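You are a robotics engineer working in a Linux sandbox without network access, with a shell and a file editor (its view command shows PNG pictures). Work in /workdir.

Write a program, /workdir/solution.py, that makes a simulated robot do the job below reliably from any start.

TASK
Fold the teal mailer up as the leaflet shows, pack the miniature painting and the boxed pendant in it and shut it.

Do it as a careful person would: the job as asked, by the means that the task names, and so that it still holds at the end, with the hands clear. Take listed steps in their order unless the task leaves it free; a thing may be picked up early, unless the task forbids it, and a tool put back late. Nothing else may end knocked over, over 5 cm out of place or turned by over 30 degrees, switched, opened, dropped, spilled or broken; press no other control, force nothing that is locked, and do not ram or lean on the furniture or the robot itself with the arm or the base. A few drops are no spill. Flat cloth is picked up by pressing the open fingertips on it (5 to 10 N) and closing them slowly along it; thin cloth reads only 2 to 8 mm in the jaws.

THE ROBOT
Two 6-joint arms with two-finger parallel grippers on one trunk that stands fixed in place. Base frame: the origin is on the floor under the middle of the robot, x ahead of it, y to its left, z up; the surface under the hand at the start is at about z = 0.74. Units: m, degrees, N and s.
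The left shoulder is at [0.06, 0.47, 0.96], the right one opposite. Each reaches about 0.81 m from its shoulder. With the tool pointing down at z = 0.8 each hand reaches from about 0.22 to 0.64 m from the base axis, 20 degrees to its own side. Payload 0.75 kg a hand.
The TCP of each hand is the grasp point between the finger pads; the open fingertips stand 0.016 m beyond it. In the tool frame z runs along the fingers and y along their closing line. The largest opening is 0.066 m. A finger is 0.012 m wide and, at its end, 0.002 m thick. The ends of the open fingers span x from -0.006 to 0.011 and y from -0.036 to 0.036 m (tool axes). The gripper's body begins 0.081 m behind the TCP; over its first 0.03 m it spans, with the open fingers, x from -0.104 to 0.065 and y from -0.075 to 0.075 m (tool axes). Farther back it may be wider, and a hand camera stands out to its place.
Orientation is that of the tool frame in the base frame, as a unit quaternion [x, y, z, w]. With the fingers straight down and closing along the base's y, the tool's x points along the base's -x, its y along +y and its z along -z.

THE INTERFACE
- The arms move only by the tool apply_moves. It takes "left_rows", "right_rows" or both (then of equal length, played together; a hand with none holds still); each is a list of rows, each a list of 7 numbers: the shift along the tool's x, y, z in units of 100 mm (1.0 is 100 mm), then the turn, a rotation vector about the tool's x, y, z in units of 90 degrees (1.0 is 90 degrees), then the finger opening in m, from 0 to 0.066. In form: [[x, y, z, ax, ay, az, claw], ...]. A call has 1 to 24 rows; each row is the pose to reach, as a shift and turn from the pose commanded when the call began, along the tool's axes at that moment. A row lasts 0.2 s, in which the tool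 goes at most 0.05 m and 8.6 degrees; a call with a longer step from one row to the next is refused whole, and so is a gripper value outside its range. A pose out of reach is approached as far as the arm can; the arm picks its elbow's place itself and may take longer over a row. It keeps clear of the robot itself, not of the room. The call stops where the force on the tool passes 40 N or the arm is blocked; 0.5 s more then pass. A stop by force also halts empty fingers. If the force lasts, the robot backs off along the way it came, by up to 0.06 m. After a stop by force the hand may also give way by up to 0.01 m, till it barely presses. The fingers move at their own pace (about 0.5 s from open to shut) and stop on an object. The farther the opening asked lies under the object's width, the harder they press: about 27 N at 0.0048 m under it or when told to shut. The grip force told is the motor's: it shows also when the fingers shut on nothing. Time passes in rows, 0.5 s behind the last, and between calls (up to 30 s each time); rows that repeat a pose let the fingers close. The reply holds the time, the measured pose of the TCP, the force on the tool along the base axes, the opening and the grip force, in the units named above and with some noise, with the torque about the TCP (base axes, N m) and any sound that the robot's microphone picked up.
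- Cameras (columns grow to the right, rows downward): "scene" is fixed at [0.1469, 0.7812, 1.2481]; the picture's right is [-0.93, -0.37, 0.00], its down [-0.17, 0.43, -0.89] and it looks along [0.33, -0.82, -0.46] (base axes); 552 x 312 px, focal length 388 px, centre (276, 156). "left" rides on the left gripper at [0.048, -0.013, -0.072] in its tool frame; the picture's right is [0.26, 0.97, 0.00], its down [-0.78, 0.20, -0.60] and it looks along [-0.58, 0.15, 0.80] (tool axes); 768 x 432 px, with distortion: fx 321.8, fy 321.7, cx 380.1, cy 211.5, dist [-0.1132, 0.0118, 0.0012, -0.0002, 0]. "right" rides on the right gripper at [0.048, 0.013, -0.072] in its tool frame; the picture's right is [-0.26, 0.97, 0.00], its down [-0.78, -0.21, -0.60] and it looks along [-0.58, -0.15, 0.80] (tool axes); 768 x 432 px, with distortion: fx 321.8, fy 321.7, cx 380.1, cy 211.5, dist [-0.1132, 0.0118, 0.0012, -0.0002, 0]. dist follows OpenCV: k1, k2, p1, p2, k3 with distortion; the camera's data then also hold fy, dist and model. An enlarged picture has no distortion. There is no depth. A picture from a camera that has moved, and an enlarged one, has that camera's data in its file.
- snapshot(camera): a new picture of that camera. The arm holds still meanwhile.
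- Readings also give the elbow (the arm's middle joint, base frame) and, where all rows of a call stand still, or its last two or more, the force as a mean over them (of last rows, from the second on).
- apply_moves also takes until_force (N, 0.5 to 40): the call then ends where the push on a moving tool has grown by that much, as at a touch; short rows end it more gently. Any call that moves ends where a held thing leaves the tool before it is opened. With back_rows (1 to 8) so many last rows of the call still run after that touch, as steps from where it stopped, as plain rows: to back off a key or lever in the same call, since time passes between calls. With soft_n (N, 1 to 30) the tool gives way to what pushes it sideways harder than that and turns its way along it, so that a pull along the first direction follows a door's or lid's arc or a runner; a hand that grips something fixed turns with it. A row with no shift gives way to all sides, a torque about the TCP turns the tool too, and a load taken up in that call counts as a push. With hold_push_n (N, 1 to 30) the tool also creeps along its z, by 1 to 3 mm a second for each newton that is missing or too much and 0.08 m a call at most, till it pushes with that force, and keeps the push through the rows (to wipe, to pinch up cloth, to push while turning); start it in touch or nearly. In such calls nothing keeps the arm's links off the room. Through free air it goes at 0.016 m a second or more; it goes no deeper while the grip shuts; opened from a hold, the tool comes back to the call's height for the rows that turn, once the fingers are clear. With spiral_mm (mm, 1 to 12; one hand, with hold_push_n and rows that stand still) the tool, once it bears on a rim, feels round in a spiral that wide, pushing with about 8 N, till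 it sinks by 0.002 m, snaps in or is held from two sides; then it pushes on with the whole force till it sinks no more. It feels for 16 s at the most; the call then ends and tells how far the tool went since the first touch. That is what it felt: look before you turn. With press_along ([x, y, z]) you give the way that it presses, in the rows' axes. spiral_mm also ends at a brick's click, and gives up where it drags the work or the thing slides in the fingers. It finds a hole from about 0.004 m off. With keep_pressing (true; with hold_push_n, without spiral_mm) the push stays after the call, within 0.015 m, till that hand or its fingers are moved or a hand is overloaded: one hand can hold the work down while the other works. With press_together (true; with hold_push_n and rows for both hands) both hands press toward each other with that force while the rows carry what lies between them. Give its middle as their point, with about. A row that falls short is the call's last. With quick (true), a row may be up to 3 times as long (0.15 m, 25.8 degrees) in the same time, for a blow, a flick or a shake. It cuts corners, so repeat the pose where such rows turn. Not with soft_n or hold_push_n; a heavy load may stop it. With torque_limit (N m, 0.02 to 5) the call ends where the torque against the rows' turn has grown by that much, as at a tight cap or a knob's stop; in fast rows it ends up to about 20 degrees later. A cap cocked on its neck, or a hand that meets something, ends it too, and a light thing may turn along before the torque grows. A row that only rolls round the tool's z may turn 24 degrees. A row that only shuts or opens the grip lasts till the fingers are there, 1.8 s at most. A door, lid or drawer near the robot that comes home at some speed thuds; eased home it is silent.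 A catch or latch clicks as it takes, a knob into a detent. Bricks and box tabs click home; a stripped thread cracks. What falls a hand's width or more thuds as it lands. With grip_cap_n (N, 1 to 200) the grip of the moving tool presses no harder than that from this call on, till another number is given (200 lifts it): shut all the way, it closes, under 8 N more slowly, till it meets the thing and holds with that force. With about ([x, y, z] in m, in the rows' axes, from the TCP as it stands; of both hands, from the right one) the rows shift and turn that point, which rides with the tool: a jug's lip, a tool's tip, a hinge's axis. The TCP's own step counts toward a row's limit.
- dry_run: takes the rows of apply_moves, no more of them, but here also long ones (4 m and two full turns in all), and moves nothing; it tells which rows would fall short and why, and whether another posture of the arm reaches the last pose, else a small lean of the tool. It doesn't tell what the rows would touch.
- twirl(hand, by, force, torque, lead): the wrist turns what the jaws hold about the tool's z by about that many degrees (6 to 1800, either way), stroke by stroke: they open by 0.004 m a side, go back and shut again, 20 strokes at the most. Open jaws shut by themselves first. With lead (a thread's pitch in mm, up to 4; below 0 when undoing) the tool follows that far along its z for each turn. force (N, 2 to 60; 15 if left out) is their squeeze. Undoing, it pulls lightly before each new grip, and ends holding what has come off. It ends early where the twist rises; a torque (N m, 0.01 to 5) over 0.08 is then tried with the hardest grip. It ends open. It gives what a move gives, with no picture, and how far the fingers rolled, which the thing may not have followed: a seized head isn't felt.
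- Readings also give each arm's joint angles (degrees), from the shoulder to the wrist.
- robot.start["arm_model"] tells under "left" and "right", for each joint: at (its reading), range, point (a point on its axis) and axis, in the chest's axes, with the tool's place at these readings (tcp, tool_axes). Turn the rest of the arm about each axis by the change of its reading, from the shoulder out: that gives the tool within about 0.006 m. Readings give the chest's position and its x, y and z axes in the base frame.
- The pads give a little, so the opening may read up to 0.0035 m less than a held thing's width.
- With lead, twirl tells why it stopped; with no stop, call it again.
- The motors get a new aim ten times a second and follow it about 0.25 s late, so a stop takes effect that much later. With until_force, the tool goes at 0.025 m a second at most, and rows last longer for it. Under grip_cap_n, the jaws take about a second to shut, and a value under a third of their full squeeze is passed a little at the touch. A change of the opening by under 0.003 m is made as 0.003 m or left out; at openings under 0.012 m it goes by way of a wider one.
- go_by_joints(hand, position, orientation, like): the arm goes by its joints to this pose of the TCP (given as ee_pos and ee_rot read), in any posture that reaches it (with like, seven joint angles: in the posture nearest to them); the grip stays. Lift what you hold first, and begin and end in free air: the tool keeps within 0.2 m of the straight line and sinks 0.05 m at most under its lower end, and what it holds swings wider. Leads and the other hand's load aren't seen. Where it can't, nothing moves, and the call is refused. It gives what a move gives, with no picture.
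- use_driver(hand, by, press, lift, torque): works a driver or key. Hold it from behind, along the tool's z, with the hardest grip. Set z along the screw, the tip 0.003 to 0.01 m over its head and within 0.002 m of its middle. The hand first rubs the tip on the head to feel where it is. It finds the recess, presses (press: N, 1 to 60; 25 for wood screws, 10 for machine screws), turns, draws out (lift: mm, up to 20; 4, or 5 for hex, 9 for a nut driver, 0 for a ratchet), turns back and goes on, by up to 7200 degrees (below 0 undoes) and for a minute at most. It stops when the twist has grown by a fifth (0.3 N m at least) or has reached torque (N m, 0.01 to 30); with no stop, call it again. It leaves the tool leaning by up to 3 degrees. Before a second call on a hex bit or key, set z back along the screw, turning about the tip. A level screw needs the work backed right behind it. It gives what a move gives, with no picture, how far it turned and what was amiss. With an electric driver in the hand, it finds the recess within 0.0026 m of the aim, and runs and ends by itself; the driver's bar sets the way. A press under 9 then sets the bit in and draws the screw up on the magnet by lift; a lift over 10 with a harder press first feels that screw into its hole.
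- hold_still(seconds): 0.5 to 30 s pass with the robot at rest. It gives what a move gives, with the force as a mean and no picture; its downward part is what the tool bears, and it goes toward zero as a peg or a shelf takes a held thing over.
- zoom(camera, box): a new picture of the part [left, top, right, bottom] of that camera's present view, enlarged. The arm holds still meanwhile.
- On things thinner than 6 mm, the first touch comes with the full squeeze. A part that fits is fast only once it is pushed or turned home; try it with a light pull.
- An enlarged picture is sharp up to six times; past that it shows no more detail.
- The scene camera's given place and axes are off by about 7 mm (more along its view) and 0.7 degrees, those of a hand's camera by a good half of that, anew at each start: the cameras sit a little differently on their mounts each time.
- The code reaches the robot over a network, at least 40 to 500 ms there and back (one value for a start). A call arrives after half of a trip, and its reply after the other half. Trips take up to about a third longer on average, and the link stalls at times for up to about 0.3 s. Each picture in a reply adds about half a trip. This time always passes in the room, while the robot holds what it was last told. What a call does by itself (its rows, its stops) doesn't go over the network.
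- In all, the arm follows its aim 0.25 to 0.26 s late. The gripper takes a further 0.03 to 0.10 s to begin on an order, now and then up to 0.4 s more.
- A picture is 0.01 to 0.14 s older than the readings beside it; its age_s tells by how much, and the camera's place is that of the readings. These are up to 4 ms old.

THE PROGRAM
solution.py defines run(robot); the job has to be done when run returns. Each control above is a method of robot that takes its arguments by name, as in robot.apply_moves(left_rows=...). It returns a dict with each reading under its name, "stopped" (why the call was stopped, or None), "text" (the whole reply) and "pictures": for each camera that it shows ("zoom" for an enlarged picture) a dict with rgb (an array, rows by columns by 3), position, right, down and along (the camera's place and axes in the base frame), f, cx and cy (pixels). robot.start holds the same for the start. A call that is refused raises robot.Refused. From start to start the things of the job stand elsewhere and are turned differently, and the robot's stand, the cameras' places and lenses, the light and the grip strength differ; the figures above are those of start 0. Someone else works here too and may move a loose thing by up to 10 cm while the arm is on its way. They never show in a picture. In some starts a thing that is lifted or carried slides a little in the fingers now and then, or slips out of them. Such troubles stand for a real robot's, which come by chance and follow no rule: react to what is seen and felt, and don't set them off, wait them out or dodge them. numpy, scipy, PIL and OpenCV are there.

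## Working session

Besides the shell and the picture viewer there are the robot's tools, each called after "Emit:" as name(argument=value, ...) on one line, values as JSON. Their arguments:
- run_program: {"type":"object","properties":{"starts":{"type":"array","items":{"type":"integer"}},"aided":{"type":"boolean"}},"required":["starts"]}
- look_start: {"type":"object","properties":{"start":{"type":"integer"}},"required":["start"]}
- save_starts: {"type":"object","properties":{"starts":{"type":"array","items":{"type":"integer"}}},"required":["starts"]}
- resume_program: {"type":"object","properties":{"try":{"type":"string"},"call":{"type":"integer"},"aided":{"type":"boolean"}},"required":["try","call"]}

Start 0 reads:
clock: 0.0
left_ee_pos: [0.3396, 0.0948, 1.011]
left_ee_rot: [0.002, 1.0, 0.007, -0.004]
left_force: [0.4, -0.4, -0.2]
left_torque: [0.02, 0.02, -0.02]
left_finger_gap: 0.066
left_grasp_force: 0.1
left_joint angles: [53.3, 22.8, 0.0, 67.7, 0.0, 90.5, 53.0]
left_elbow: [0.1619, 0.3331, 1.213]
right_ee_pos: [0.3756, -0.2853, 0.9822]
right_ee_rot: [-0.001, 1.0, -0.004, -0.006]
right_force: [-0.6, -0.4, -0.4]
right_torque: [0.0, -0.03, 0.01]
right_finger_gap: 0.066
right_grasp_force: 0.1
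right_joint angles: [30.4, 3.5, 0.0, 100.7, -0.1, 76.6, 30.2]
right_elbow: [0.127, -0.4308, 1.2562]
chest position: [-0.0002, 0.0, 0.96]
chest axes: [[1.0, 0.0, 0.0], [0.0, 1.0, 0.0], [0.0, 0.0, 1.0]]
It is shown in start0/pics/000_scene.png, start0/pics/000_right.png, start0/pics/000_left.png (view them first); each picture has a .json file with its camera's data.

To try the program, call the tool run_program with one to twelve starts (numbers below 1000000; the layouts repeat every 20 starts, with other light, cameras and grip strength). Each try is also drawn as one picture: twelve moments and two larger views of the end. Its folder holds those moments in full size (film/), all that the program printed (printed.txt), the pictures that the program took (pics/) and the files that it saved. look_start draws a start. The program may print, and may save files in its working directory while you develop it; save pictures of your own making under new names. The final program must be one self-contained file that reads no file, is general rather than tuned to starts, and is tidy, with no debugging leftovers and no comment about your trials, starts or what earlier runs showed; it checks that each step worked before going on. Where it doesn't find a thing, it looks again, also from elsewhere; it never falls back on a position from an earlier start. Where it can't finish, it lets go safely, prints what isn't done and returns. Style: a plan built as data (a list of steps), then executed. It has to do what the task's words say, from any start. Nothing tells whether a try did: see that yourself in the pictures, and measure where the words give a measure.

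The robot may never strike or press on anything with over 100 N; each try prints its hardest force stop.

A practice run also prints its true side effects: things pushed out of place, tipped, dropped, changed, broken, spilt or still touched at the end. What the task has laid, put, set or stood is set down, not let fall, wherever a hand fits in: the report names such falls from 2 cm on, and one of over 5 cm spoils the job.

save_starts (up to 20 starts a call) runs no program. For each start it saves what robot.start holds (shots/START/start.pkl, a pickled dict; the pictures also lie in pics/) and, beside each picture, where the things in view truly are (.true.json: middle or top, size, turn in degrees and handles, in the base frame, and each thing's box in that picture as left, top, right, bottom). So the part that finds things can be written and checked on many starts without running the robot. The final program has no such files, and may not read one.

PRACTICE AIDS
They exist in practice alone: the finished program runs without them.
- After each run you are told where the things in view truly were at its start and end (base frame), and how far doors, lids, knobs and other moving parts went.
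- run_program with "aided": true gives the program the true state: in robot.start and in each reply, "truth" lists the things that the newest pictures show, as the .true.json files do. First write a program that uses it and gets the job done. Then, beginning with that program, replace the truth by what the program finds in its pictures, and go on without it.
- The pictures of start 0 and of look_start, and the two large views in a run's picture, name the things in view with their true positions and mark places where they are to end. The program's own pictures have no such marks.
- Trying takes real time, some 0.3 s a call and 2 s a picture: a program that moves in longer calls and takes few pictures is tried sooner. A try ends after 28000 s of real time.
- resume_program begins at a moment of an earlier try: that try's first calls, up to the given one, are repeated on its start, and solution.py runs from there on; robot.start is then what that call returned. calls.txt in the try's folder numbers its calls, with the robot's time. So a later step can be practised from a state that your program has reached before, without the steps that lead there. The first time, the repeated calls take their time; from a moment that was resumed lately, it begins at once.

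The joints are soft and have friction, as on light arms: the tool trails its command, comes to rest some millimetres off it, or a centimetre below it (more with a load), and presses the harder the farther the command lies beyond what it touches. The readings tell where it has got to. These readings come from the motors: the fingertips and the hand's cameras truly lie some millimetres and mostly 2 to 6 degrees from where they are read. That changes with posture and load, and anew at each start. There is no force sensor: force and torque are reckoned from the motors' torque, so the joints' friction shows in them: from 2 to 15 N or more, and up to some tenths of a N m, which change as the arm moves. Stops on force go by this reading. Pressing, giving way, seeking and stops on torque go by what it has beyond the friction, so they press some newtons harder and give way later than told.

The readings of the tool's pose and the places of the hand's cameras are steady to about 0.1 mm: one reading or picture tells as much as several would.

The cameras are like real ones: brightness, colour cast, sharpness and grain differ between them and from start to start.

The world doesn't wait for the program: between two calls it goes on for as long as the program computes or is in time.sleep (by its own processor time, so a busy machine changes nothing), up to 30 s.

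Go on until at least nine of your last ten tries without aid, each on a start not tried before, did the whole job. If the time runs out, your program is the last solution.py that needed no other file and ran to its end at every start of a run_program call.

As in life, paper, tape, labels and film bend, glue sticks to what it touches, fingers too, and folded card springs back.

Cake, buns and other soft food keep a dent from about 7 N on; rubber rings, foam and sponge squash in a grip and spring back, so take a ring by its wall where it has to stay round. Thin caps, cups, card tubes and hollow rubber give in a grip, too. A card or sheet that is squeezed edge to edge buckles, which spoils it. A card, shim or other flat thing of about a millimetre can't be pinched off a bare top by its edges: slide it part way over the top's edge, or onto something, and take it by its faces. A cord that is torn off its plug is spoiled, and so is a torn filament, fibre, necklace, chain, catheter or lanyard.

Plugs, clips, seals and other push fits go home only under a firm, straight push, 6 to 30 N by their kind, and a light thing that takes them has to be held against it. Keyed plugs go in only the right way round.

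```bash
cd /workdir; ls -laR . | head -50; for f in start0/pics/*.json; do echo $f; cat $f; echo; done; nproc; free -g; python3 -V
```

```text
.:
total 16
drwxr-xr-x  4 agent agent 4096 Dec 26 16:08 .
drwxr-xr-x 22 root  root  4096 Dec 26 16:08 ..
drwxr-xr-x  2 agent agent 4096 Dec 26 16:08 pics
drwxr-xr-x  3 agent agent 4096 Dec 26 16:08 start0

./pics:
total 8
drwxr-xr-x 2 agent agent 4096 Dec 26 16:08 .
drwxr-xr-x 4 agent agent 4096 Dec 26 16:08 ..

./start0:
total 12
drwxr-xr-x 3 agent agent 4096 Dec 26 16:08 .
drwxr-xr-x 4 agent agent 4096 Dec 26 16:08 ..
drwxr-xr-x 2 agent agent 4096 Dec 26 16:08 pics

./start0/pics:
total 1116
drwxr-xr-x 2 agent agent   4096 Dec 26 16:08 .
drwxr-xr-x 3 agent agent   4096 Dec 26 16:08 ..
-rw-r--r-- 1 agent agent    276 Jan  1  1970 000_left.json
-rw-r--r-- 1 agent agent 472995 Jan  1  1970 000_left.png
-rw-r--r-- 1 agent agent    279 Jan  1  1970 000_right.json
-rw-r--r-- 1 agent agent 376817 Jan  1  1970 000_right.png
-rw-r--r-- 1 agent agent    198 Jan  1  1970 000_scene.json
-rw-r--r-- 1 agent agent 268946 Jan  1  1970 000_scene.png
start0/pics/000_left.json
{"position": [0.2918, 0.0805, 1.0833], "right": [-0.2526, 0.9675, 0.0153], "down": [0.781, 0.1945, 0.5935], "along": [0.5713, 0.1619, -0.8047], "f": 321.8, "cx": 380.1, "cy": 211.5, "fy": 321.7, "dist": [-0.1132, 0.0118, 0.0012, -0.0002, 0], "model": "radial", "age_s": 0.046}
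start0/pics/000_right.json
{"position": [0.3285, -0.2719, 1.0553], "right": [0.2526, 0.9675, -0.0108], "down": [0.7826, -0.1977, 0.5903], "along": [0.569, -0.1575, -0.8071], "f": 321.8, "cx": 380.1, "cy": 211.5, "fy": 321.7, "dist": [-0.1132, 0.0118, 0.0012, -0.0002, 0], "model": "radial", "age_s": 0.041}
start0/pics/000_scene.json
{"position": [0.1469, 0.7812, 1.2481], "right": [-0.9301, -0.3673, 0.0], "down": [-0.1702, 0.431, -0.8861], "along": [0.3255, -0.8242, -0.4634], "f": 388.5, "cx": 276.0, "cy": 156.0, "age_s": 0.052}
2
               total        used        free      shared  buff/cache   available
Mem:               3           0           3           0           0           3
Swap:              0           0           0
Python 3.13.15
```

View /workdir/start0/pics/000_scene.png

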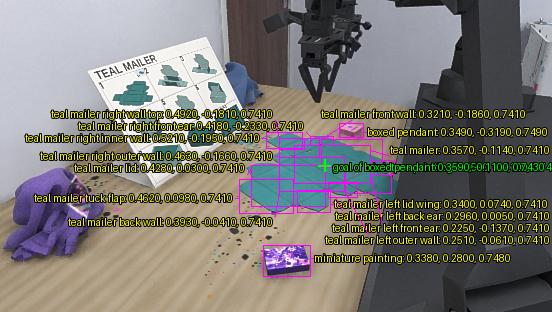

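View /workdir/start0/pics/000_left.png

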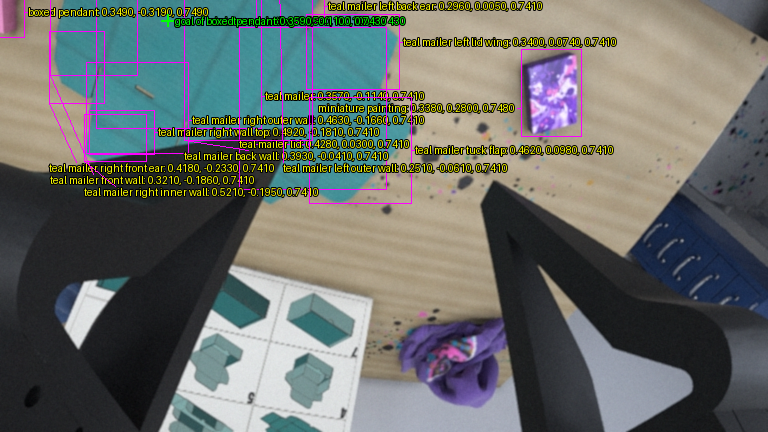

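View /workdir/start0/pics/000_right.png

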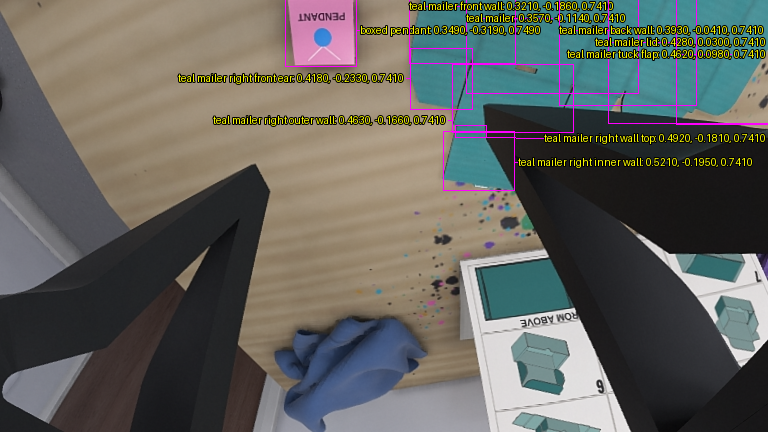

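Emit:
save_starts(starts=[0,1,2,3,4,5,6,7,8,9,10,11,12,13,14,15,16,17,18,19])

```text
shots/0: start.pkl, pics/000_scene.true.json, pics/000_right.true.json, pics/000_left.true.json
shots/1: start.pkl, pics/000_scene.true.json, pics/000_right.true.json, pics/000_left.true.json
shots/2: start.pkl, pics/000_scene.true.json, pics/000_right.true.json, pics/000_left.true.json
shots/3: start.pkl, pics/000_scene.true.json, pics/000_right.true.json, pics/000_left.true.json
shots/4: start.pkl, pics/000_scene.true.json, pics/000_right.true.json, pics/000_left.true.json
shots/5: start.pkl, pics/000_scene.true.json, pics/000_right.true.json, pics/000_left.true.json
shots/6: start.pkl, pics/000_scene.true.json, pics/000_right.true.json, pics/000_left.true.json
shots/7: start.pkl, pics/000_scene.true.json, pics/000_right.true.json, pics/000_left.true.json
shots/8: start.pkl, pics/000_scene.true.json, pics/000_right.true.json, pics/000_left.true.json
shots/9: start.pkl, pics/000_scene.true.json, pics/000_right.true.json, pics/000_left.true.json
shots/10: start.pkl, pics/000_scene.true.json, pics/000_right.true.json, pics/000_left.true.json
shots/11: start.pkl, pics/000_scene.true.json, pics/000_right.true.json, pics/000_left.true.json
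shots/12: start.pkl, pics/000_scene.true.json, pics/000_right.true.json, pics/000_left.true.json
shots/13: start.pkl, pics/000_scene.true.json, pics/000_right.true.json, pics/000_left.true.json
shots/14: start.pkl, pics/000_scene.true.json, pics/000_right.true.json, pics/000_left.true.json
shots/15: start.pkl, pics/000_scene.true.json, pics/000_right.true.json, pics/000_left.true.json
shots/16: start.pkl, pics/000_scene.true.json, pics/000_right.true.json, pics/000_left.true.json
shots/17: start.pkl, pics/000_scene.true.json, pics/000_right.true.json, pics/000_left.true.json
shots/18: start.pkl, pics/000_scene.true.json, pics/000_right.true.json, pics/000_left.true.json
shots/19: start.pkl, pics/000_scene.true.json, pics/000_right.true.json, pics/000_left.true.json
```

```bash
cd /workdir; ls -R shots/0; cat shots/0/pics/000_scene.true.json; python3 -c "
import pickle
s=pickle.load(open('shots/0/start.pkl','rb'))
for k,v in s.items():
    if k=='pictures':
        for c,p in v.items(): print(c,{a:(b if a!='rgb' else b.shape) for a,b in p.items()})
    else: print(k,v)
"; pip list 2>/dev/null
```

```text
shots/0:
pics
start.pkl

shots/0/pics:
000_left.json
000_left.png
000_left.true.json
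000_right.json
000_right.png
000_right.true.json
000_scene.json
000_scene.png
000_scene.true.json
{"time_s": 0.0, "things": [{"name": "teal mailer", "centre": [0.357, -0.114, 0.741], "size": [0.176, 0.103, 0.003], "yaw": -26.0, "tilt": 0, "foot_top_z": [0.74, 0.743], "box": [294, 145, 370, 183]}, {"name": "miniature painting", "centre": [0.338, 0.28, 0.748], "size": [0.051, 0.076, 0.017], "yaw": -59.0, "tilt": 0, "foot_top_z": [0.74, 0.757], "box": [263, 245, 310, 276]}, {"name": "teal mailer inside", "top": [0.359, -0.11, 0.743], "size": [0.132, 0.076], "yaw": -26.0}, {"name": "boxed pendant", "centre": [0.349, -0.319, 0.749], "size": [0.052, 0.052, 0.018], "yaw": -107.0, "tilt": 0, "foot_top_z": [0.74, 0.758], "box": [339, 123, 363, 137]}, {"name": "teal mailer right front ear", "centre": [0.418, -0.233, 0.741], "handles": [[0.435, -0.237, 0.741]], "moves": "turns", "axis": [-0.45, -0.9, 0.0], "pivot": [0.397, -0.225, 0.741], "now": -0.0, "shut_open": [90.0, 0.0], "box": [310, 136, 333, 145]}, {"name": "teal mailer front wall", "centre": [0.321, -0.186, 0.741], "moves": "turns", "axis": [-0.9, 0.45, 0.0], "pivot": [0.334, -0.16, 0.741], "now": 0.0, "shut_open": [90.0, 0.0], "box": [321, 139, 382, 167]}, {"name": "teal mailer left lid wing", "centre": [0.34, 0.074, 0.741], "handles": [[0.326, 0.092, 0.741]], "moves": "turns", "axis": [0.45, 0.9, 0.0], "pivot": [0.359, 0.063, 0.741], "now": 0.0, "shut_open": [90.0, 0.0], "box": [297, 190, 330, 212]}, {"name": "teal mailer right outer wall", "centre": [0.463, -0.166, 0.741], "moves": "turns", "axis": [-0.45, -0.9, 0.0], "pivot": [0.436, -0.153, 0.741], "now": -0.0, "shut_open": [90.0, 0.0], "box": [279, 138, 319, 157]}, {"name": "teal mailer left back ear", "centre": [0.296, 0.005, 0.741], "handles": [[0.279, 0.009, 0.741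]], "moves": "turns", "axis": [0.45, 0.9, 0.0], "pivot": [0.317, -0.003, 0.741], "now": 0.0, "shut_open": [90.0, 0.0], "box": [328, 182, 357, 197]}, {"name": "teal mailer right wall top", "centre": [0.492, -0.181, 0.741], "moves": "turns", "axis": [-0.45, -0.9, 0.0], "pivot": [0.489, -0.18, 0.741], "now": -0.0, "shut_open": [90.0, 0.0], "box": [279, 138, 304, 149]}, {"name": "teal mailer lid", "centre": [0.428, 0.03, 0.741], "moves": "turns", "axis": [0.9, -0.45, 0.0], "pivot": [0.406, -0.015, 0.741], "now": -0.0, "shut_open": [90.0, 0.0], "box": [251, 165, 325, 206]}, {"name": "teal mailer right inner wall", "centre": [0.521, -0.195, 0.741], "handles": [[0.54, -0.205, 0.741]], "moves": "turns", "axis": [-0.45, -0.9, 0.0], "pivot": [0.495, -0.183, 0.741], "now": -0.0, "shut_open": [90.0, 0.0], "box": [266, 132, 302, 148]}, {"name": "teal mailer tuck flap", "centre": [0.462, 0.098, 0.741], "handles": [[0.47, 0.114, 0.741]], "moves": "turns", "axis": [0.9, -0.45, 0.0], "pivot": [0.45, 0.074, 0.741], "now": -0.0, "shut_open": [90.0, 0.0], "box": [239, 179, 293, 213]}, {"name": "teal mailer back wall", "centre": [0.393, -0.041, 0.741], "moves": "turns", "axis": [0.9, -0.45, 0.0], "pivot": [0.38, -0.068, 0.741], "now": -0.0, "shut_open": [90.0, 0.0], "box": [279, 157, 344, 191]}, {"name": "teal mailer left front ear", "centre": [0.225, -0.137, 0.741], "handles": [[0.212, -0.126, 0.741]], "moves": "turns", "axis": [0.45, 0.9, 0.0], "pivot": [0.245, -0.149, 0.741], "now": -0.0, "shut_open": [90.0, 0.0], "box": [370, 160, 394, 174]}, {"name": "teal mailer left outer wall", "centre": [0.251, -0.061, 0.741], "moves": "turns", "axis": [0.45, 0.9, 0.0], "pivot": [0.278, -0.075, 0.741], "now": -0.0, "shut_open": [90.0, 0.0], "box": [345, 168, 391, 193]}]}stopped None
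text clock: 0.0
left_ee_pos: [0.3396, 0.0948, 1.011]
left_ee_rot: [0.002, 1.0, 0.007, -0.004]
left_force: [0.4, -0.4, -0.2]
left_torque: [0.02, 0.02, -0.02]
left_finger_gap: 0.066
left_grasp_force: 0.1
left_joint angles: [53.3, 22.8, 0.0, 67.7, 0.0, 90.5, 53.0]
left_elbow: [0.1619, 0.3331, 1.213]
right_ee_pos: [0.3756, -0.2853, 0.9822]
right_ee_rot: [-0.001, 1.0, -0.004, -0.006]
right_force: [-0.6, -0.4, -0.4]
right_torque: [0.0, -0.03, 0.01]
right_finger_gap: 0.066
right_grasp_force: 0.1
right_joint angles: [30.4, 3.5, 0.0, 100.7, -0.1, 76.6, 30.2]
right_elbow: [0.127, -0.4308, 1.2562]
chest position: [-0.0002, 0.0, 0.96]
chest axes: [[1.0, 0.0, 0.0], [0.0, 1.0, 0.0], [0.0, 0.0, 1.0]]
clock 0.0
left_ee_pos [0.3396, 0.0948, 1.011]
left_ee_rot [0.002, 1.0, 0.007, -0.004]
left_force [0.4, -0.4, -0.2]
left_torque [0.02, 0.02, -0.02]
left_finger_gap 0.066
left_grasp_force 0.1
left_joint angles [53.3, 22.8, 0.0, 67.7, 0.0, 90.5, 53.0]
left_elbow [0.1619, 0.3331, 1.213]
right_ee_pos [0.3756, -0.2853, 0.9822]
right_ee_rot [-0.001, 1.0, -0.004, -0.006]
right_force [-0.6, -0.4, -0.4]
right_torque [0.0, -0.03, 0.01]
right_finger_gap 0.066
right_grasp_force 0.1
right_joint angles [30.4, 3.5, 0.0, 100.7, -0.1, 76.6, 30.2]
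right_elbow [0.127, -0.4308, 1.2562]
chest position [-0.0002, 0.0, 0.96]
chest axes [[1.0, 0.0, 0.0], [0.0, 1.0, 0.0], [0.0, 0.0, 1.0]]
scene {'position': array([0.1469, 0.7812, 1.2481]), 'right': array([-0.9301, -0.3673,  0.    ]), 'down': array([-0.1702,  0.431 , -0.8861]), 'along': array([ 0.3255, -0.8242, -0.4634]), 'f': 388.5, 'cx': 276.0, 'cy': 156.0, 'age_s': 0.052, 'rgb': (312, 552, 3)}
right {'position': array([ 0.3285, -0.2719,  1.0553]), 'right': array([ 0.2526,  0.9675, -0.0108]), 'down': array([ 0.7826, -0.1977,  0.5903]), 'along': array([ 0.569 , -0.1575, -0.8071]), 'f': 321.8, 'cx': 380.1, 'cy': 211.5, 'fy': 321.7, 'dist': array([-0.1132,  0.0118,  0.0012, -0.0002,  0.    ]), 'model': 'radial', 'age_s': 0.041, 'rgb': (432, 768, 3)}
left {'position': array([0.2918, 0.0805, 1.0833]), 'right': array([-0.2526,  0.9675,  0.0153]), 'down': array([0.781 , 0.1945, 0.5935]), 'along': array([ 0.5713,  0.1619, -0.8047]), 'f': 321.8, 'cx': 380.1, 'cy': 211.5, 'fy': 321.7, 'dist': array([-0.1132,  0.0118,  0.0012, -0.0002,  0.    ]), 'model': 'radial', 'age_s': 0.046, 'rgb': (432, 768, 3)}
arm_model {'left': {'at': [53.32, 22.85, 0.0, 67.66, -0.02, 90.46, 53.02], 'range': [[-175.0, 175.0], [-104.0, 70.0], [0.0, 0.0], [2.0, 178.0], [-175.0, 175.0], [-105.0, 126.0], [-175.0, 175.0]], 'point': [[0.06, 0.47, -0.048], [0.06, 0.47, 0.0], [0.06, 0.47, 0.0], [0.1624, 0.3326, 0.2533], [0.2818, 0.1722, 0.2516], [0.3416, 0.092, 0.2507], [0.3406, 0.0935, 0.146]], 'axis': [[0.0, 0.0, -1.0], [0.8019, 0.5974, 0.0], [0.0, 0.0, 0.0], [0.8019, 0.5974, 0.0], [-0.5974, 0.8019, 0.0089], [0.8019, 0.5974, 0.0003], [0.0098, -0.0137, 0.9999]], 'slides': [False, False, False, False, False, False, False], 'tcp': [0.3397, 0.0948, 0.051], 'tool_axes': [[-1.0, 0.0044, 0.0091], [0.0045, 0.9999, 0.0137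], [-0.009, 0.0137, -0.9999]]}, 'right': {'at': [30.37, 3.52, 0.0, 100.73, -0.06, 76.6, 30.2], 'range': [[-175.0, 175.0], [-104.0, 70.0], [0.0, 0.0], [2.0, 178.0], [-175.0, 175.0], [-105.0, 126.0], [-175.0, 175.0]], 'point': [[0.06, -0.47, -0.0481], [0.06, -0.47, 0.0], [0.06, -0.47, 0.0], [0.1272, -0.4307, 0.2958], [0.2944, -0.3327, 0.2466], [0.378, -0.2837, 0.222], [0.3768, -0.2845, 0.1172]], 'axis': [[0.0, 0.0, 1.0], [-0.5055, 0.8628, 0.0], [0.0, 0.0, 0.0], [-0.5055, 0.8628, 0.0], [0.8363, 0.49, -0.246], [-0.5057, 0.8627, -0.001], [-0.0122, -0.0083, -0.9999]], 'slides': [False, False, False, False, False, False, False], 'tcp': [0.3757, -0.2853, 0.0223], 'tool_axes': [[-0.9999, -0.0023, 0.0114], [-0.0024, 1.0, -0.0082], [-0.0114, -0.0083, -0.9999]]}}
```

```bash
cd /workdir; mkdir -p tmp; cat > tmp/mont.py <<'E'
import pickle,numpy as np
from PIL import Image, ImageDraw
for cam,sz in (('scene',(552,312)),):
  for part in range(2):
    W=Image.new('RGB',(sz[0]*3,sz[1]*4))
    for j in range(10):
        i=part*10+j
        s=pickle.load(open(f'shots/{i}/start.pkl','rb'))
        im=Image.fromarray(s['pictures'][cam]['rgb']).resize(sz)
        ImageDraw.Draw(im).text((5,5),str(i),fill=(255,0,0))
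        W.paste(im,((j%3)*sz[0],(j//3)*sz[1]))
    W.save(f'tmp/m_{cam}{part}.png')
E
python3 tmp/mont.py
python3 - <<'E'
import json,pickle,numpy as np
for i in range(20):
    th={}
    for c in ('scene','left','right'):
        for t in json.load(open(f'/workdir/shots/{i}/pics/000_{c}.true.json'))['things']: th[t['name']]=t
    s=pickle.load(open(f'/workdir/shots/{i}/start.pkl','rb'))
    print(i,[ (n[:8],th[n].get('centre',th[n].get('top')),th[n]['size'],th[n]['yaw']) for n in th if 'size' in th[n]], s['scene']['position'].round(2), s['left_ee_pos'],s['right_ee_pos'],s['chest position'])
E
```

```text
Traceback (most recent call last):
  File "<stdin>", line 7, in <module>
KeyError: 'scene'
```

View /workdir/tmp/m_scene0.png

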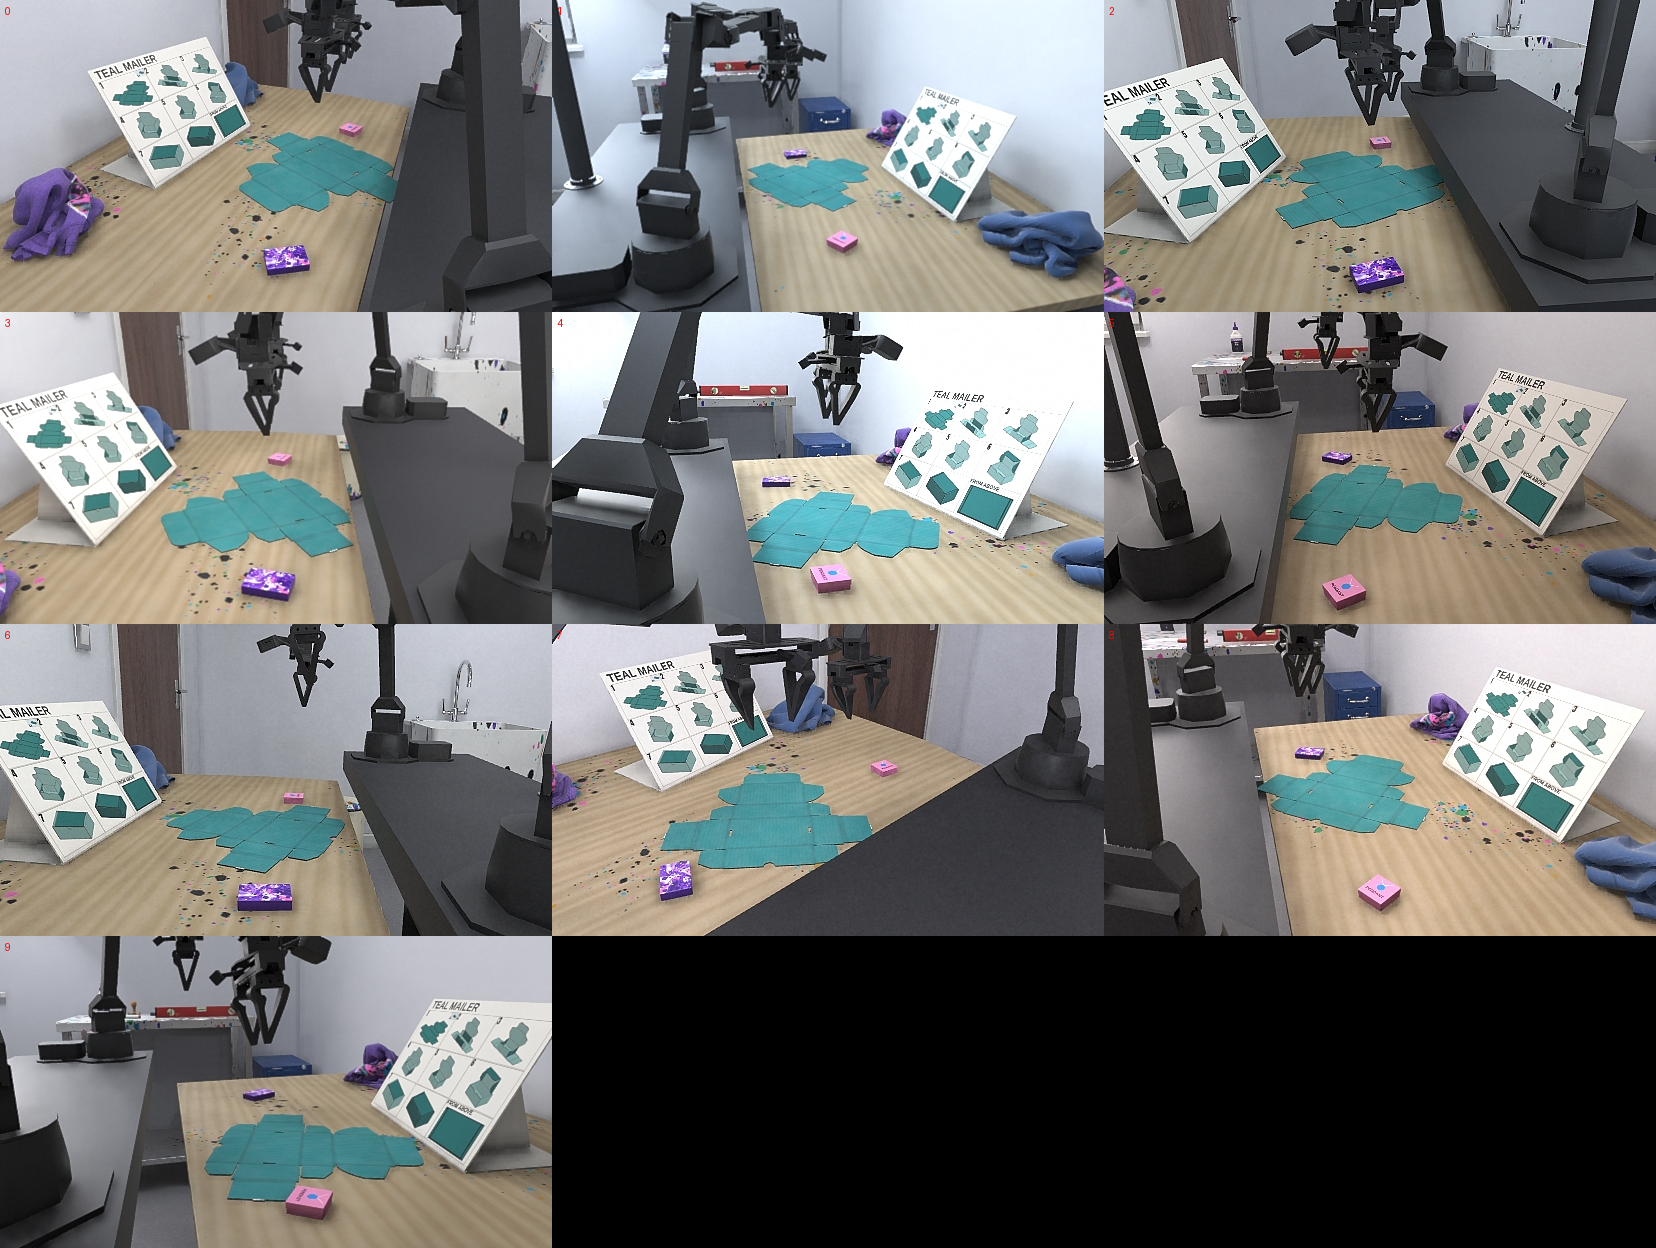

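View /workdir/tmp/m_scene1.png

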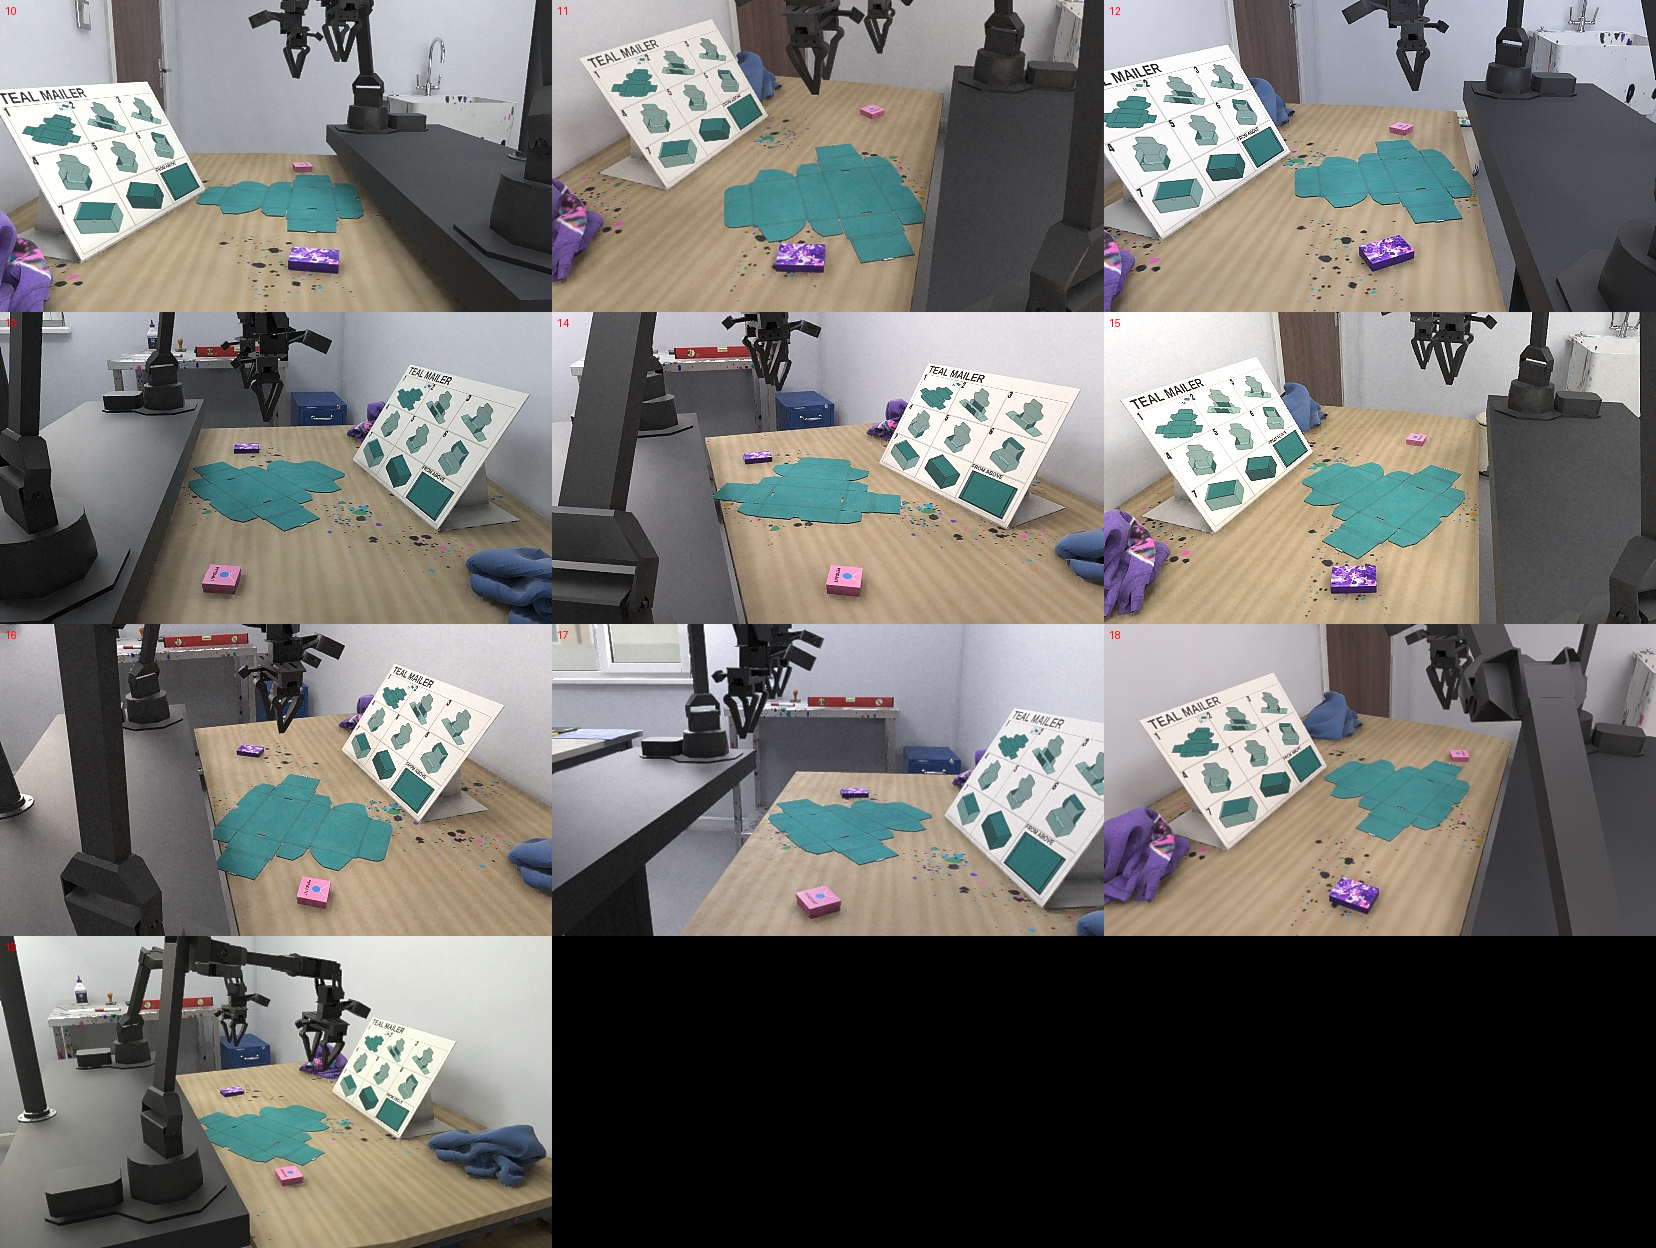

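```bash
cd /workdir; python3 - <<'E'
import json,pickle,numpy as np
allp={}
for i in range(20):
    th={}
    for c in ('scene','left','right'):
        for t in json.load(open(f'/workdir/shots/{i}/pics/000_{c}.true.json'))['things']: th[t['name']]=t
    s=pickle.load(open(f'/workdir/shots/{i}/start.pkl','rb'))
    print(i,[ (n[:4],th[n].get('centre',th[n].get('top')),th[n]['yaw']) for n in ('teal mailer','miniature painting','boxed pendant') if n in th],th['teal mailer']['size'], s['pictures']['scene']['position'].round(2), s['chest position'],s['left_elbow'][2], s['arm_model']['left']['point'][1])
    m=th['teal mailer']; a=np.radians(m['yaw']); R=np.array([[np.cos(a),np.sin(a),0],[-np.sin(a),np.cos(a),0],[0,0,1]])
    c=np.array(m['centre'])
    for n,t in th.items():
        if 'pivot' in t:
            allp.setdefault(n,[]).append(np.r_[R@(np.array(t['centre'])-c),R@(np.array(t['pivot'])-c),R@np.array(t['axis']),R@(np.array(t.get('handles',[c])[0])-c)])
np.set_printoptions(suppress=True,linewidth=200)
for n,v in sorted(allp.items()):
    v=np.array(v); print(n[12:].ljust(18),len(v),(np.median(v,0)*1000).round(1), (v.std(0)*1000).max().round(1))
print([ (n,th[n]['size']) for n in th if 'size' in th[n]])
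E
```

```text
0 [('teal', [0.357, -0.114, 0.741], -26.0), ('mini', [0.338, 0.28, 0.748], -59.0), ('boxe', [0.349, -0.319, 0.749], -107.0)] [0.176, 0.103, 0.003] [0.15 0.78 1.25] [-0.0002, 0.0, 0.96] 1.213 [0.06, 0.47, 0.0]
1 [('teal', [0.361, 0.066, 0.741], -61.0), ('mini', [0.398, 0.318, 0.748], -85.0), ('boxe', [0.401, -0.309, 0.749], -57.0)] [0.176, 0.103, 0.003] [ 0.17 -1.14  1.27] [0.0001, -0.0001, 0.9601] 1.2381 [0.06, 0.47, 0.0]
2 [('teal', [0.333, 0.111, 0.741], -152.0), ('mini', [0.349, 0.415, 0.748], -75.0), ('boxe', [0.291, -0.186, 0.749], -80.0)] [0.176, 0.103, 0.003] [0.39 0.97 1.18] [-0.0001, 0.0001, 0.9601] 1.2611 [0.06, 0.47, 0.0]
3 [('teal', [0.352, 0.011, 0.741], -60.0), ('mini', [0.356, 0.311, 0.748], -101.0), ('boxe', [0.378, -0.273, 0.749], -114.0)] [0.176, 0.103, 0.003] [0.29 0.85 1.15] [0.0002, 0.0, 0.9601] 1.2381 [0.06, 0.47, 0.0]
4 [('teal', [0.333, 0.064, 0.741], -120.0), ('mini', [0.298, 0.366, 0.748], -100.0), ('boxe', [0.301, -0.199, 0.749], -90.0)] [0.176, 0.103, 0.003] [ 0.15 -0.77  1.08] [-0.0001, -0.0001, 0.96] 1.241 [0.06, 0.47, 0.0]
5 [('teal', [0.317, -0.062, 0.741], -113.0), ('mini', [0.298, 0.199, 0.748], -126.0), ('boxe', [0.282, -0.429, 0.749], -66.0)] [0.176, 0.103, 0.003] [ 0.26 -1.    1.18] [-0.0001, 0.0002, 0.9601] 1.1992 [0.06, 0.47, 0.0]
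6 [('teal', [0.35, -0.008, 0.741], -108.0), ('mini', [0.365, 0.304, 0.748], -84.0), ('boxe', [0.338, -0.267, 0.749], -91.0)] [0.176, 0.103, 0.003] [0.31 0.87 1.04] [-0.0001, -0.0, 0.9601] 1.25 [0.06, 0.47, 0.0]
7 [('teal', [0.408, 0.014, 0.741], -128.0), ('mini', [0.395, 0.228, 0.748], -114.0), ('boxe', [0.431, -0.381, 0.749], -100.0)] [0.176, 0.103, 0.003] [-0.19  0.43  1.25] [-0.0001, 0.0001, 0.96] 1.2292 [0.06, 0.47, 0.0]
8 [('teal', [0.364, 0.039, 0.741], -42.0), ('mini', [0.34, 0.313, 0.748], -116.0), ('boxe', [0.35, -0.303, 0.749], -60.0)] [0.176, 0.103, 0.003] [ 0.16 -0.81  1.25] [0.0001, -0.0001, 0.9599] 1.238 [0.06, 0.47, 0.0]
9 [('teal', [0.411, -0.153, 0.741], -110.0), ('mini', [0.462, 0.229, 0.748], -60.0), ('boxe', [0.402, -0.389, 0.749], -125.0)] [0.176, 0.103, 0.003] [ 0.23 -0.89  1.04] [-0.0, 0.0001, 0.96] 1.213 [0.06, 0.47, 0.0]
10 [('teal', [0.296, -0.008, 0.741], -97.0), ('mini', [0.332, 0.334, 0.748], -101.0), ('boxe', [0.293, -0.285, 0.749], -85.0)] [0.176, 0.103, 0.003] [0.42 0.94 1.05] [-0.0, 0.0001, 0.9599] 1.2431 [0.06, 0.47, 0.0]
11 [('teal', [0.343, 0.042, 0.741], -62.0), ('mini', [0.379, 0.271, 0.748], -76.0), ('boxe', [0.388, -0.368, 0.749], -126.0)] [0.176, 0.103, 0.003] [0.18 0.76 1.21] [-0.0002, 0.0001, 0.96] 1.2471 [0.06, 0.47, 0.0]
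12 [('teal', [0.339, -0.051, 0.741], -74.0), ('mini', [0.37, 0.269, 0.748], -58.0), ('boxe', [0.374, -0.337, 0.749], -118.0)] [0.176, 0.103, 0.003] [0.33 0.85 1.16] [-0.0001, -0.0002, 0.9599] 1.213 [0.06, 0.47, 0.0]
13 [('teal', [0.329, -0.018, 0.741], -59.0), ('mini', [0.327, 0.28, 0.748], -91.0), ('boxe', [0.285, -0.382, 0.749], -101.0)] [0.176, 0.103, 0.003] [ 0.33 -0.96  1.16] [-0.0001, -0.0, 0.96] 1.212 [0.06, 0.47, 0.0]
14 [('teal', [0.388, 0.093, 0.741], -28.0), ('mini', [0.324, 0.375, 0.748], -91.0), ('boxe', [0.356, -0.238, 0.749], -117.0)] [0.176, 0.103, 0.003] [ 0.15 -0.77  1.16] [-0.0, 0.0, 0.9599] 1.2551 [0.06, 0.47, 0.0]
15 [('teal', [0.371, 0.002, 0.741], -114.0), ('mini', [0.406, 0.273, 0.748], -76.0), ('boxe', [0.386, -0.361, 0.749], -99.0)] [0.176, 0.103, 0.003] [0.25 0.77 1.22] [0.0001, 0.0002, 0.96] 1.2239 [0.06, 0.47, 0.0]
16 [('teal', [0.339, -0.044, 0.741], -128.0), ('mini', [0.355, 0.323, 0.748], -122.0), ('boxe', [0.34, -0.306, 0.749], -120.0)] [0.176, 0.103, 0.003] [ 0.16 -0.77  1.26] [0.0, 0.0001, 0.96] 1.215 [0.06, 0.47, 0.0]
17 [('teal', [0.461, 0.16, 0.741], -57.0), ('mini', [0.513, 0.411, 0.748], -79.0), ('boxe', [0.481, -0.19, 0.749], -57.0)] [0.176, 0.103, 0.003] [ 0.56 -0.76  1.09] [-0.0001, 0.0001, 0.96] 1.2611 [0.06, 0.47, 0.0]
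18 [('teal', [0.396, -0.177, 0.741], -100.0), ('mini', [0.389, 0.216, 0.748], -91.0), ('boxe', [0.338, -0.437, 0.749], -67.0)] [0.176, 0.103, 0.003] [0.16 0.67 1.27] [-0.0001, 0.0001, 0.96] 1.1449 [0.06, 0.47, 0.0]
19 [('teal', [0.341, -0.128, 0.741], -63.0), ('mini', [0.376, 0.237, 0.748], -84.0), ('boxe', [0.34, -0.381, 0.749], -93.0)] [0.176, 0.103, 0.003] [ 0.   -1.19  1.26] [-0.0, -0.0001, 0.9599] 1.1919 [0.06, 0.47, 0.0]
back wall          20 [  0.1  81.2   0.   -0.   51.6   0.  998.3  -2.    0.    0.    0.    0. ] 5.7
front wall         16 [  -0.3  -80.7    0.    -0.2  -51.3    0.  -998.1    1.6    0.     0.     0.     0. ] 5.3
left back ear      13 [-107.5   79.7    0.   -84.8   81.8    0.     1.9  998.4    0.  -124.9   76.     0. ] 5.5
left front ear     17 [-107.8  -79.3    0.   -85.1  -81.6    0.     2.2  998.1    0.  -124.7  -75.6    0. ] 5.6
left inner wall    14 [-182.8    0.5    0.  -154.4    0.4    0.     2.6  998.9    0.  -204.3    0.7    0. ] 5.7
left lid wing      10 [ -98.4  160.8    0.   -77.2  159.     0.     2.5  998.     0.  -118.8  171.2    0. ] 6.1
left outer wall    18 [-118.2    0.4    0.   -88.4    0.3    0.     2.   998.9    0.     0.     0.     0. ] 5.8
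left wall top      16 [-151.1    0.6    0.  -147.3    0.4    0.     2.6  998.3    0.     0.     0.     0. ] 5.5
lid                15 [  0.2 160.2   0.    0.4 110.4   0.  998.4  -4.4   0.    0.    0.    0. ] 5.7
right back ear     17 [ 107.4   79.5    0.    84.7   81.7    0.    -1.9 -998.4    0.   124.1   75.8    0. ] 5.1
right front ear    16 [ 107.1  -79.6    0.    84.6  -82.1    0.    -2.2 -998.1    0.   124.   -76.     0. ] 5.9
right inner wall   17 [ 182.8   -0.3    0.   153.9   -0.3    0.    -2.2 -998.1    0.   204.    -0.2    0. ] 5.9
right lid wing     11 [  98.4  160.5    0.    77.2  158.7    0.    -1.9 -998.1    0.   119.2  170.4    0. ] 5.0
right outer wall   17 [ 117.8    0.1    0.    88.2   -0.1    0.    -1.3 -998.4    0.     0.     0.     0. ] 6.0
right wall top     17 [ 150.7   -0.2    0.   147.1   -0.1    0.    -2.2 -998.1    0.     0.     0.     0. ] 5.9
tuck flap          6 [   0.   236.1    0.     0.   209.9    0.  1000.2    0.     0.    -0.1  254.4    0. ] 5.6
[('teal mailer', [0.176, 0.103, 0.003]), ('miniature painting', [0.051, 0.076, 0.017]), ('teal mailer inside', [0.132, 0.076]), ('boxed pendant', [0.052, 0.052, 0.018])]
```

```bash
cd /workdir; cat > solution.py <<'E'
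import numpy as np
from PIL import Image
def run(robot):
    for i,b in enumerate([[0,60,210,260],[0,85,80,150],[60,85,140,145],[100,80,180,140],[30,145,110,205],[80,135,160,195],[120,125,200,180],[55,190,135,250],[105,170,185,230],[140,150,210,210],[190,160,370,250]]):
        r=robot.zoom(camera='scene',box=b)
        print(r['text'][:200])
        print({k:(v.keys()) for k,v in r['pictures'].items()}, r['pictures']['zoom']['rgb'].shape)
E
```

```text
(no output)
```

Emit:
run_program(starts=[10], aided=true)

```text
start 10: the program ran to its end; ended at 2 s after 11 calls; force stops 0; side effects: none; picture: runs/002_start10/film.png
truly, at the start (base frame, m): teal mailer middle [0.296, -0.008, 0.741], turned -97.0 degrees; miniature painting middle [0.332, 0.334, 0.748], turned -101.0 degrees; teal mailer inside top [0.3, -0.009, 0.743], turned -97.0 degrees; boxed pendant middle [0.293, -0.285, 0.749], turned -85.0 degrees; teal mailer right back ear middle [0.362, -0.124, 0.741], turned to 0.0 degrees (shut 90.0, open 0.0); teal mailer right outer wall middle [0.282, -0.125, 0.741], turned to -0.0 degrees (shut 90.0, open 0.0); teal mailer right wall top middle [0.278, -0.158, 0.741], turned to -0.0 degrees (shut 90.0, open 0.0); teal mailer back wall middle [0.376, -0.018, 0.741], turned to -0.0 degrees (shut 90.0, open 0.0); teal mailer right inner wall middle [0.274, -0.19, 0.741], turned to -0.0 degrees (shut 90.0, open 0.0); teal mailer right lid wing middle [0.443, -0.125, 0.741], turned to 0.0 degrees (shut 90.0, open 0.0); teal mailer right front ear middle [0.204, -0.105, 0.741], turned to -0.0 degrees (shut 90.0, open 0.0); teal mailer lid middle [0.455, -0.027, 0.741], turned to -0.0 degrees (shut 90.0, open 0.0); teal mailer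 front wall middle [0.215, 0.001, 0.741], turned to 0.0 degrees (shut 90.0, open 0.0); teal mailer left front ear middle [0.229, 0.108, 0.741], turned to -0.0 degrees (shut 90.0, open 0.0); teal mailer left outer wall middle [0.31, 0.109, 0.741], turned to -0.0 degrees (shut 90.0, open 0.0); teal mailer left wall top middle [0.314, 0.142, 0.741], turned to -0.0 degrees (shut 90.0, open 0.0)
truly, at the end (base frame, m): teal mailer middle [0.296, -0.008, 0.741], turned -97.0 degrees; miniature painting middle [0.332, 0.334, 0.748], turned -101.0 degrees; teal mailer inside top [0.3, -0.009, 0.743], turned -97.0 degrees; boxed pendant middle [0.293, -0.285, 0.749], turned -85.0 degrees; teal mailer right back ear middle [0.362, -0.124, 0.741], turned to 0.0 degrees (shut 90.0, open 0.0); teal mailer right outer wall middle [0.282, -0.125, 0.741], turned to -0.0 degrees (shut 90.0, open 0.0); teal mailer right wall top middle [0.278, -0.158, 0.741], turned to -0.0 degrees (shut 90.0, open 0.0); teal mailer back wall middle [0.376, -0.018, 0.741], turned to -0.0 degrees (shut 90.0, open 0.0); teal mailer right inner wall middle [0.274, -0.19, 0.741], turned to -0.0 degrees (shut 90.0, open 0.0); teal mailer right lid wing middle [0.443, -0.125, 0.741], turned to 0.0 degrees (shut 90.0, open 0.0); teal mailer right front ear middle [0.204, -0.105, 0.741], turned to -0.0 degrees (shut 90.0, open 0.0); teal mailer lid middle [0.455, -0.027, 0.741], turned to -0.0 degrees (shut 90.0, open 0.0); teal mailer front wall middle [0.215, 0.001, 0.741], turned to 0.0 degrees (shut 90.0, open 0.0); teal mailer left front ear middle [0.229, 0.108, 0.741], turned to -0.0 degrees (shut 90.0, open 0.0); teal mailer left outer wall middle [0.31, 0.109, 0.741], turned to -0.0 degrees (shut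 90.0, open 0.0); teal mailer left wall top middle [0.314, 0.142, 0.741], turned to -0.0 degrees (shut 90.0, open 0.0)
truly, parts that move: teal mailer right back ear turns from 90 (shut) to 0 (open) degrees: 0 at the start, 0 to 0 on the way, 0 at the end; teal mailer right outer wall turns from 90 (shut) to 0 (open) degrees: -0 at the start, -0 to -0 on the way, -0 at the end; teal mailer right wall top turns from 90 (shut) to 0 (open) degrees: -0 at the start, -0 to -0 on the way, -0 at the end; teal mailer back wall turns from 90 (shut) to 0 (open) degrees: -0 at the start, -0 to -0 on the way, -0 at the end; teal mailer right inner wall turns from 90 (shut) to 0 (open) degrees: -0 at the start, -0 to -0 on the way, -0 at the end; teal mailer right lid wing turns from 90 (shut) to 0 (open) degrees: 0 at the start, 0 to 0 on the way, 0 at the end; teal mailer right front ear turns from 90 (shut) to 0 (open) degrees: -0 at the start, -0 to -0 on the way, -0 at the end; teal mailer lid turns from 90 (shut) to 0 (open) degrees: -0 at the start, -0 to -0 on the way, -0 at the end
1.56 times; it has an f, cx and cy of its own
{'zoom': dict_keys(['position', 'right', 'down', 'along', 'f', 'cx', 'cy', 'age_s', 'rgb'])} (312, 552, 3)
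4.80 times; it has an f, cx and cy of its own
{'zoom': dict_keys(['position', 'right', 'down', 'along', 'f', 'cx', 'cy', 'age_s', 'rgb'])} (312, 552, 3)
5.20 times; it has an f, cx and cy of its own
{'zoom': dict_keys(['position', 'right', 'down', 'along', 'f', 'cx', 'cy', 'age_s', 'rgb'])} (312, 552, 3)
5.20 times; it has an f, cx and cy of its own
{'zoom': dict_keys(['position', 'right', 'down', 'along', 'f', 'cx', 'cy', 'age_s', 'rgb'])} (312, 552, 3)
5.20 times; it has an f, cx and cy of its own
{'zoom': dict_keys(['position', 'right', 'down', 'along', 'f', 'cx', 'cy', 'age_s', 'rgb'])} (312, 552, 3)
5.20 times; it has an f, cx and cy of its own
{'zoom': dict_keys(['position', 'right', 'down', 'along', 'f', 'cx', 'cy', 'age_s', 'rgb'])} (312, 552, 3)
5.67 times; it has an f, cx and cy of its own
{'zoom': dict_keys(['position', 'right', 'down', 'along', 'f', 'cx', 'cy', 'age_s', 'rgb'])} (312, 552, 3)
5.20 times; it has an f, cx and cy of its own
{'zoom': dict_keys(['position', 'right', 'down', 'along', 'f', 'cx', 'cy', 'age_s', 'rgb'])} (312, 552, 3)
5.20 times; it has an f, cx and cy of its own
{'zoom': dict_keys(['position', 'right', 'down', 'along', 'f', 'cx', 'cy', 'age_s', 'rgb'])} (312, 552, 3)
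5.20 times; it has an f, cx and cy of its own
{'zoom': dict_keys(['position', 'right', 'down', 'along', 'f', 'cx', 'cy', 'age_s', 'rgb'])} (312, 552, 3)
3.07 times; it has an f, cx and cy of its own
{'zoom': dict_keys(['position', 'right', 'down', 'along', 'f', 'cx', 'cy', 'age_s', 'rgb'])} (312, 552, 3)
```

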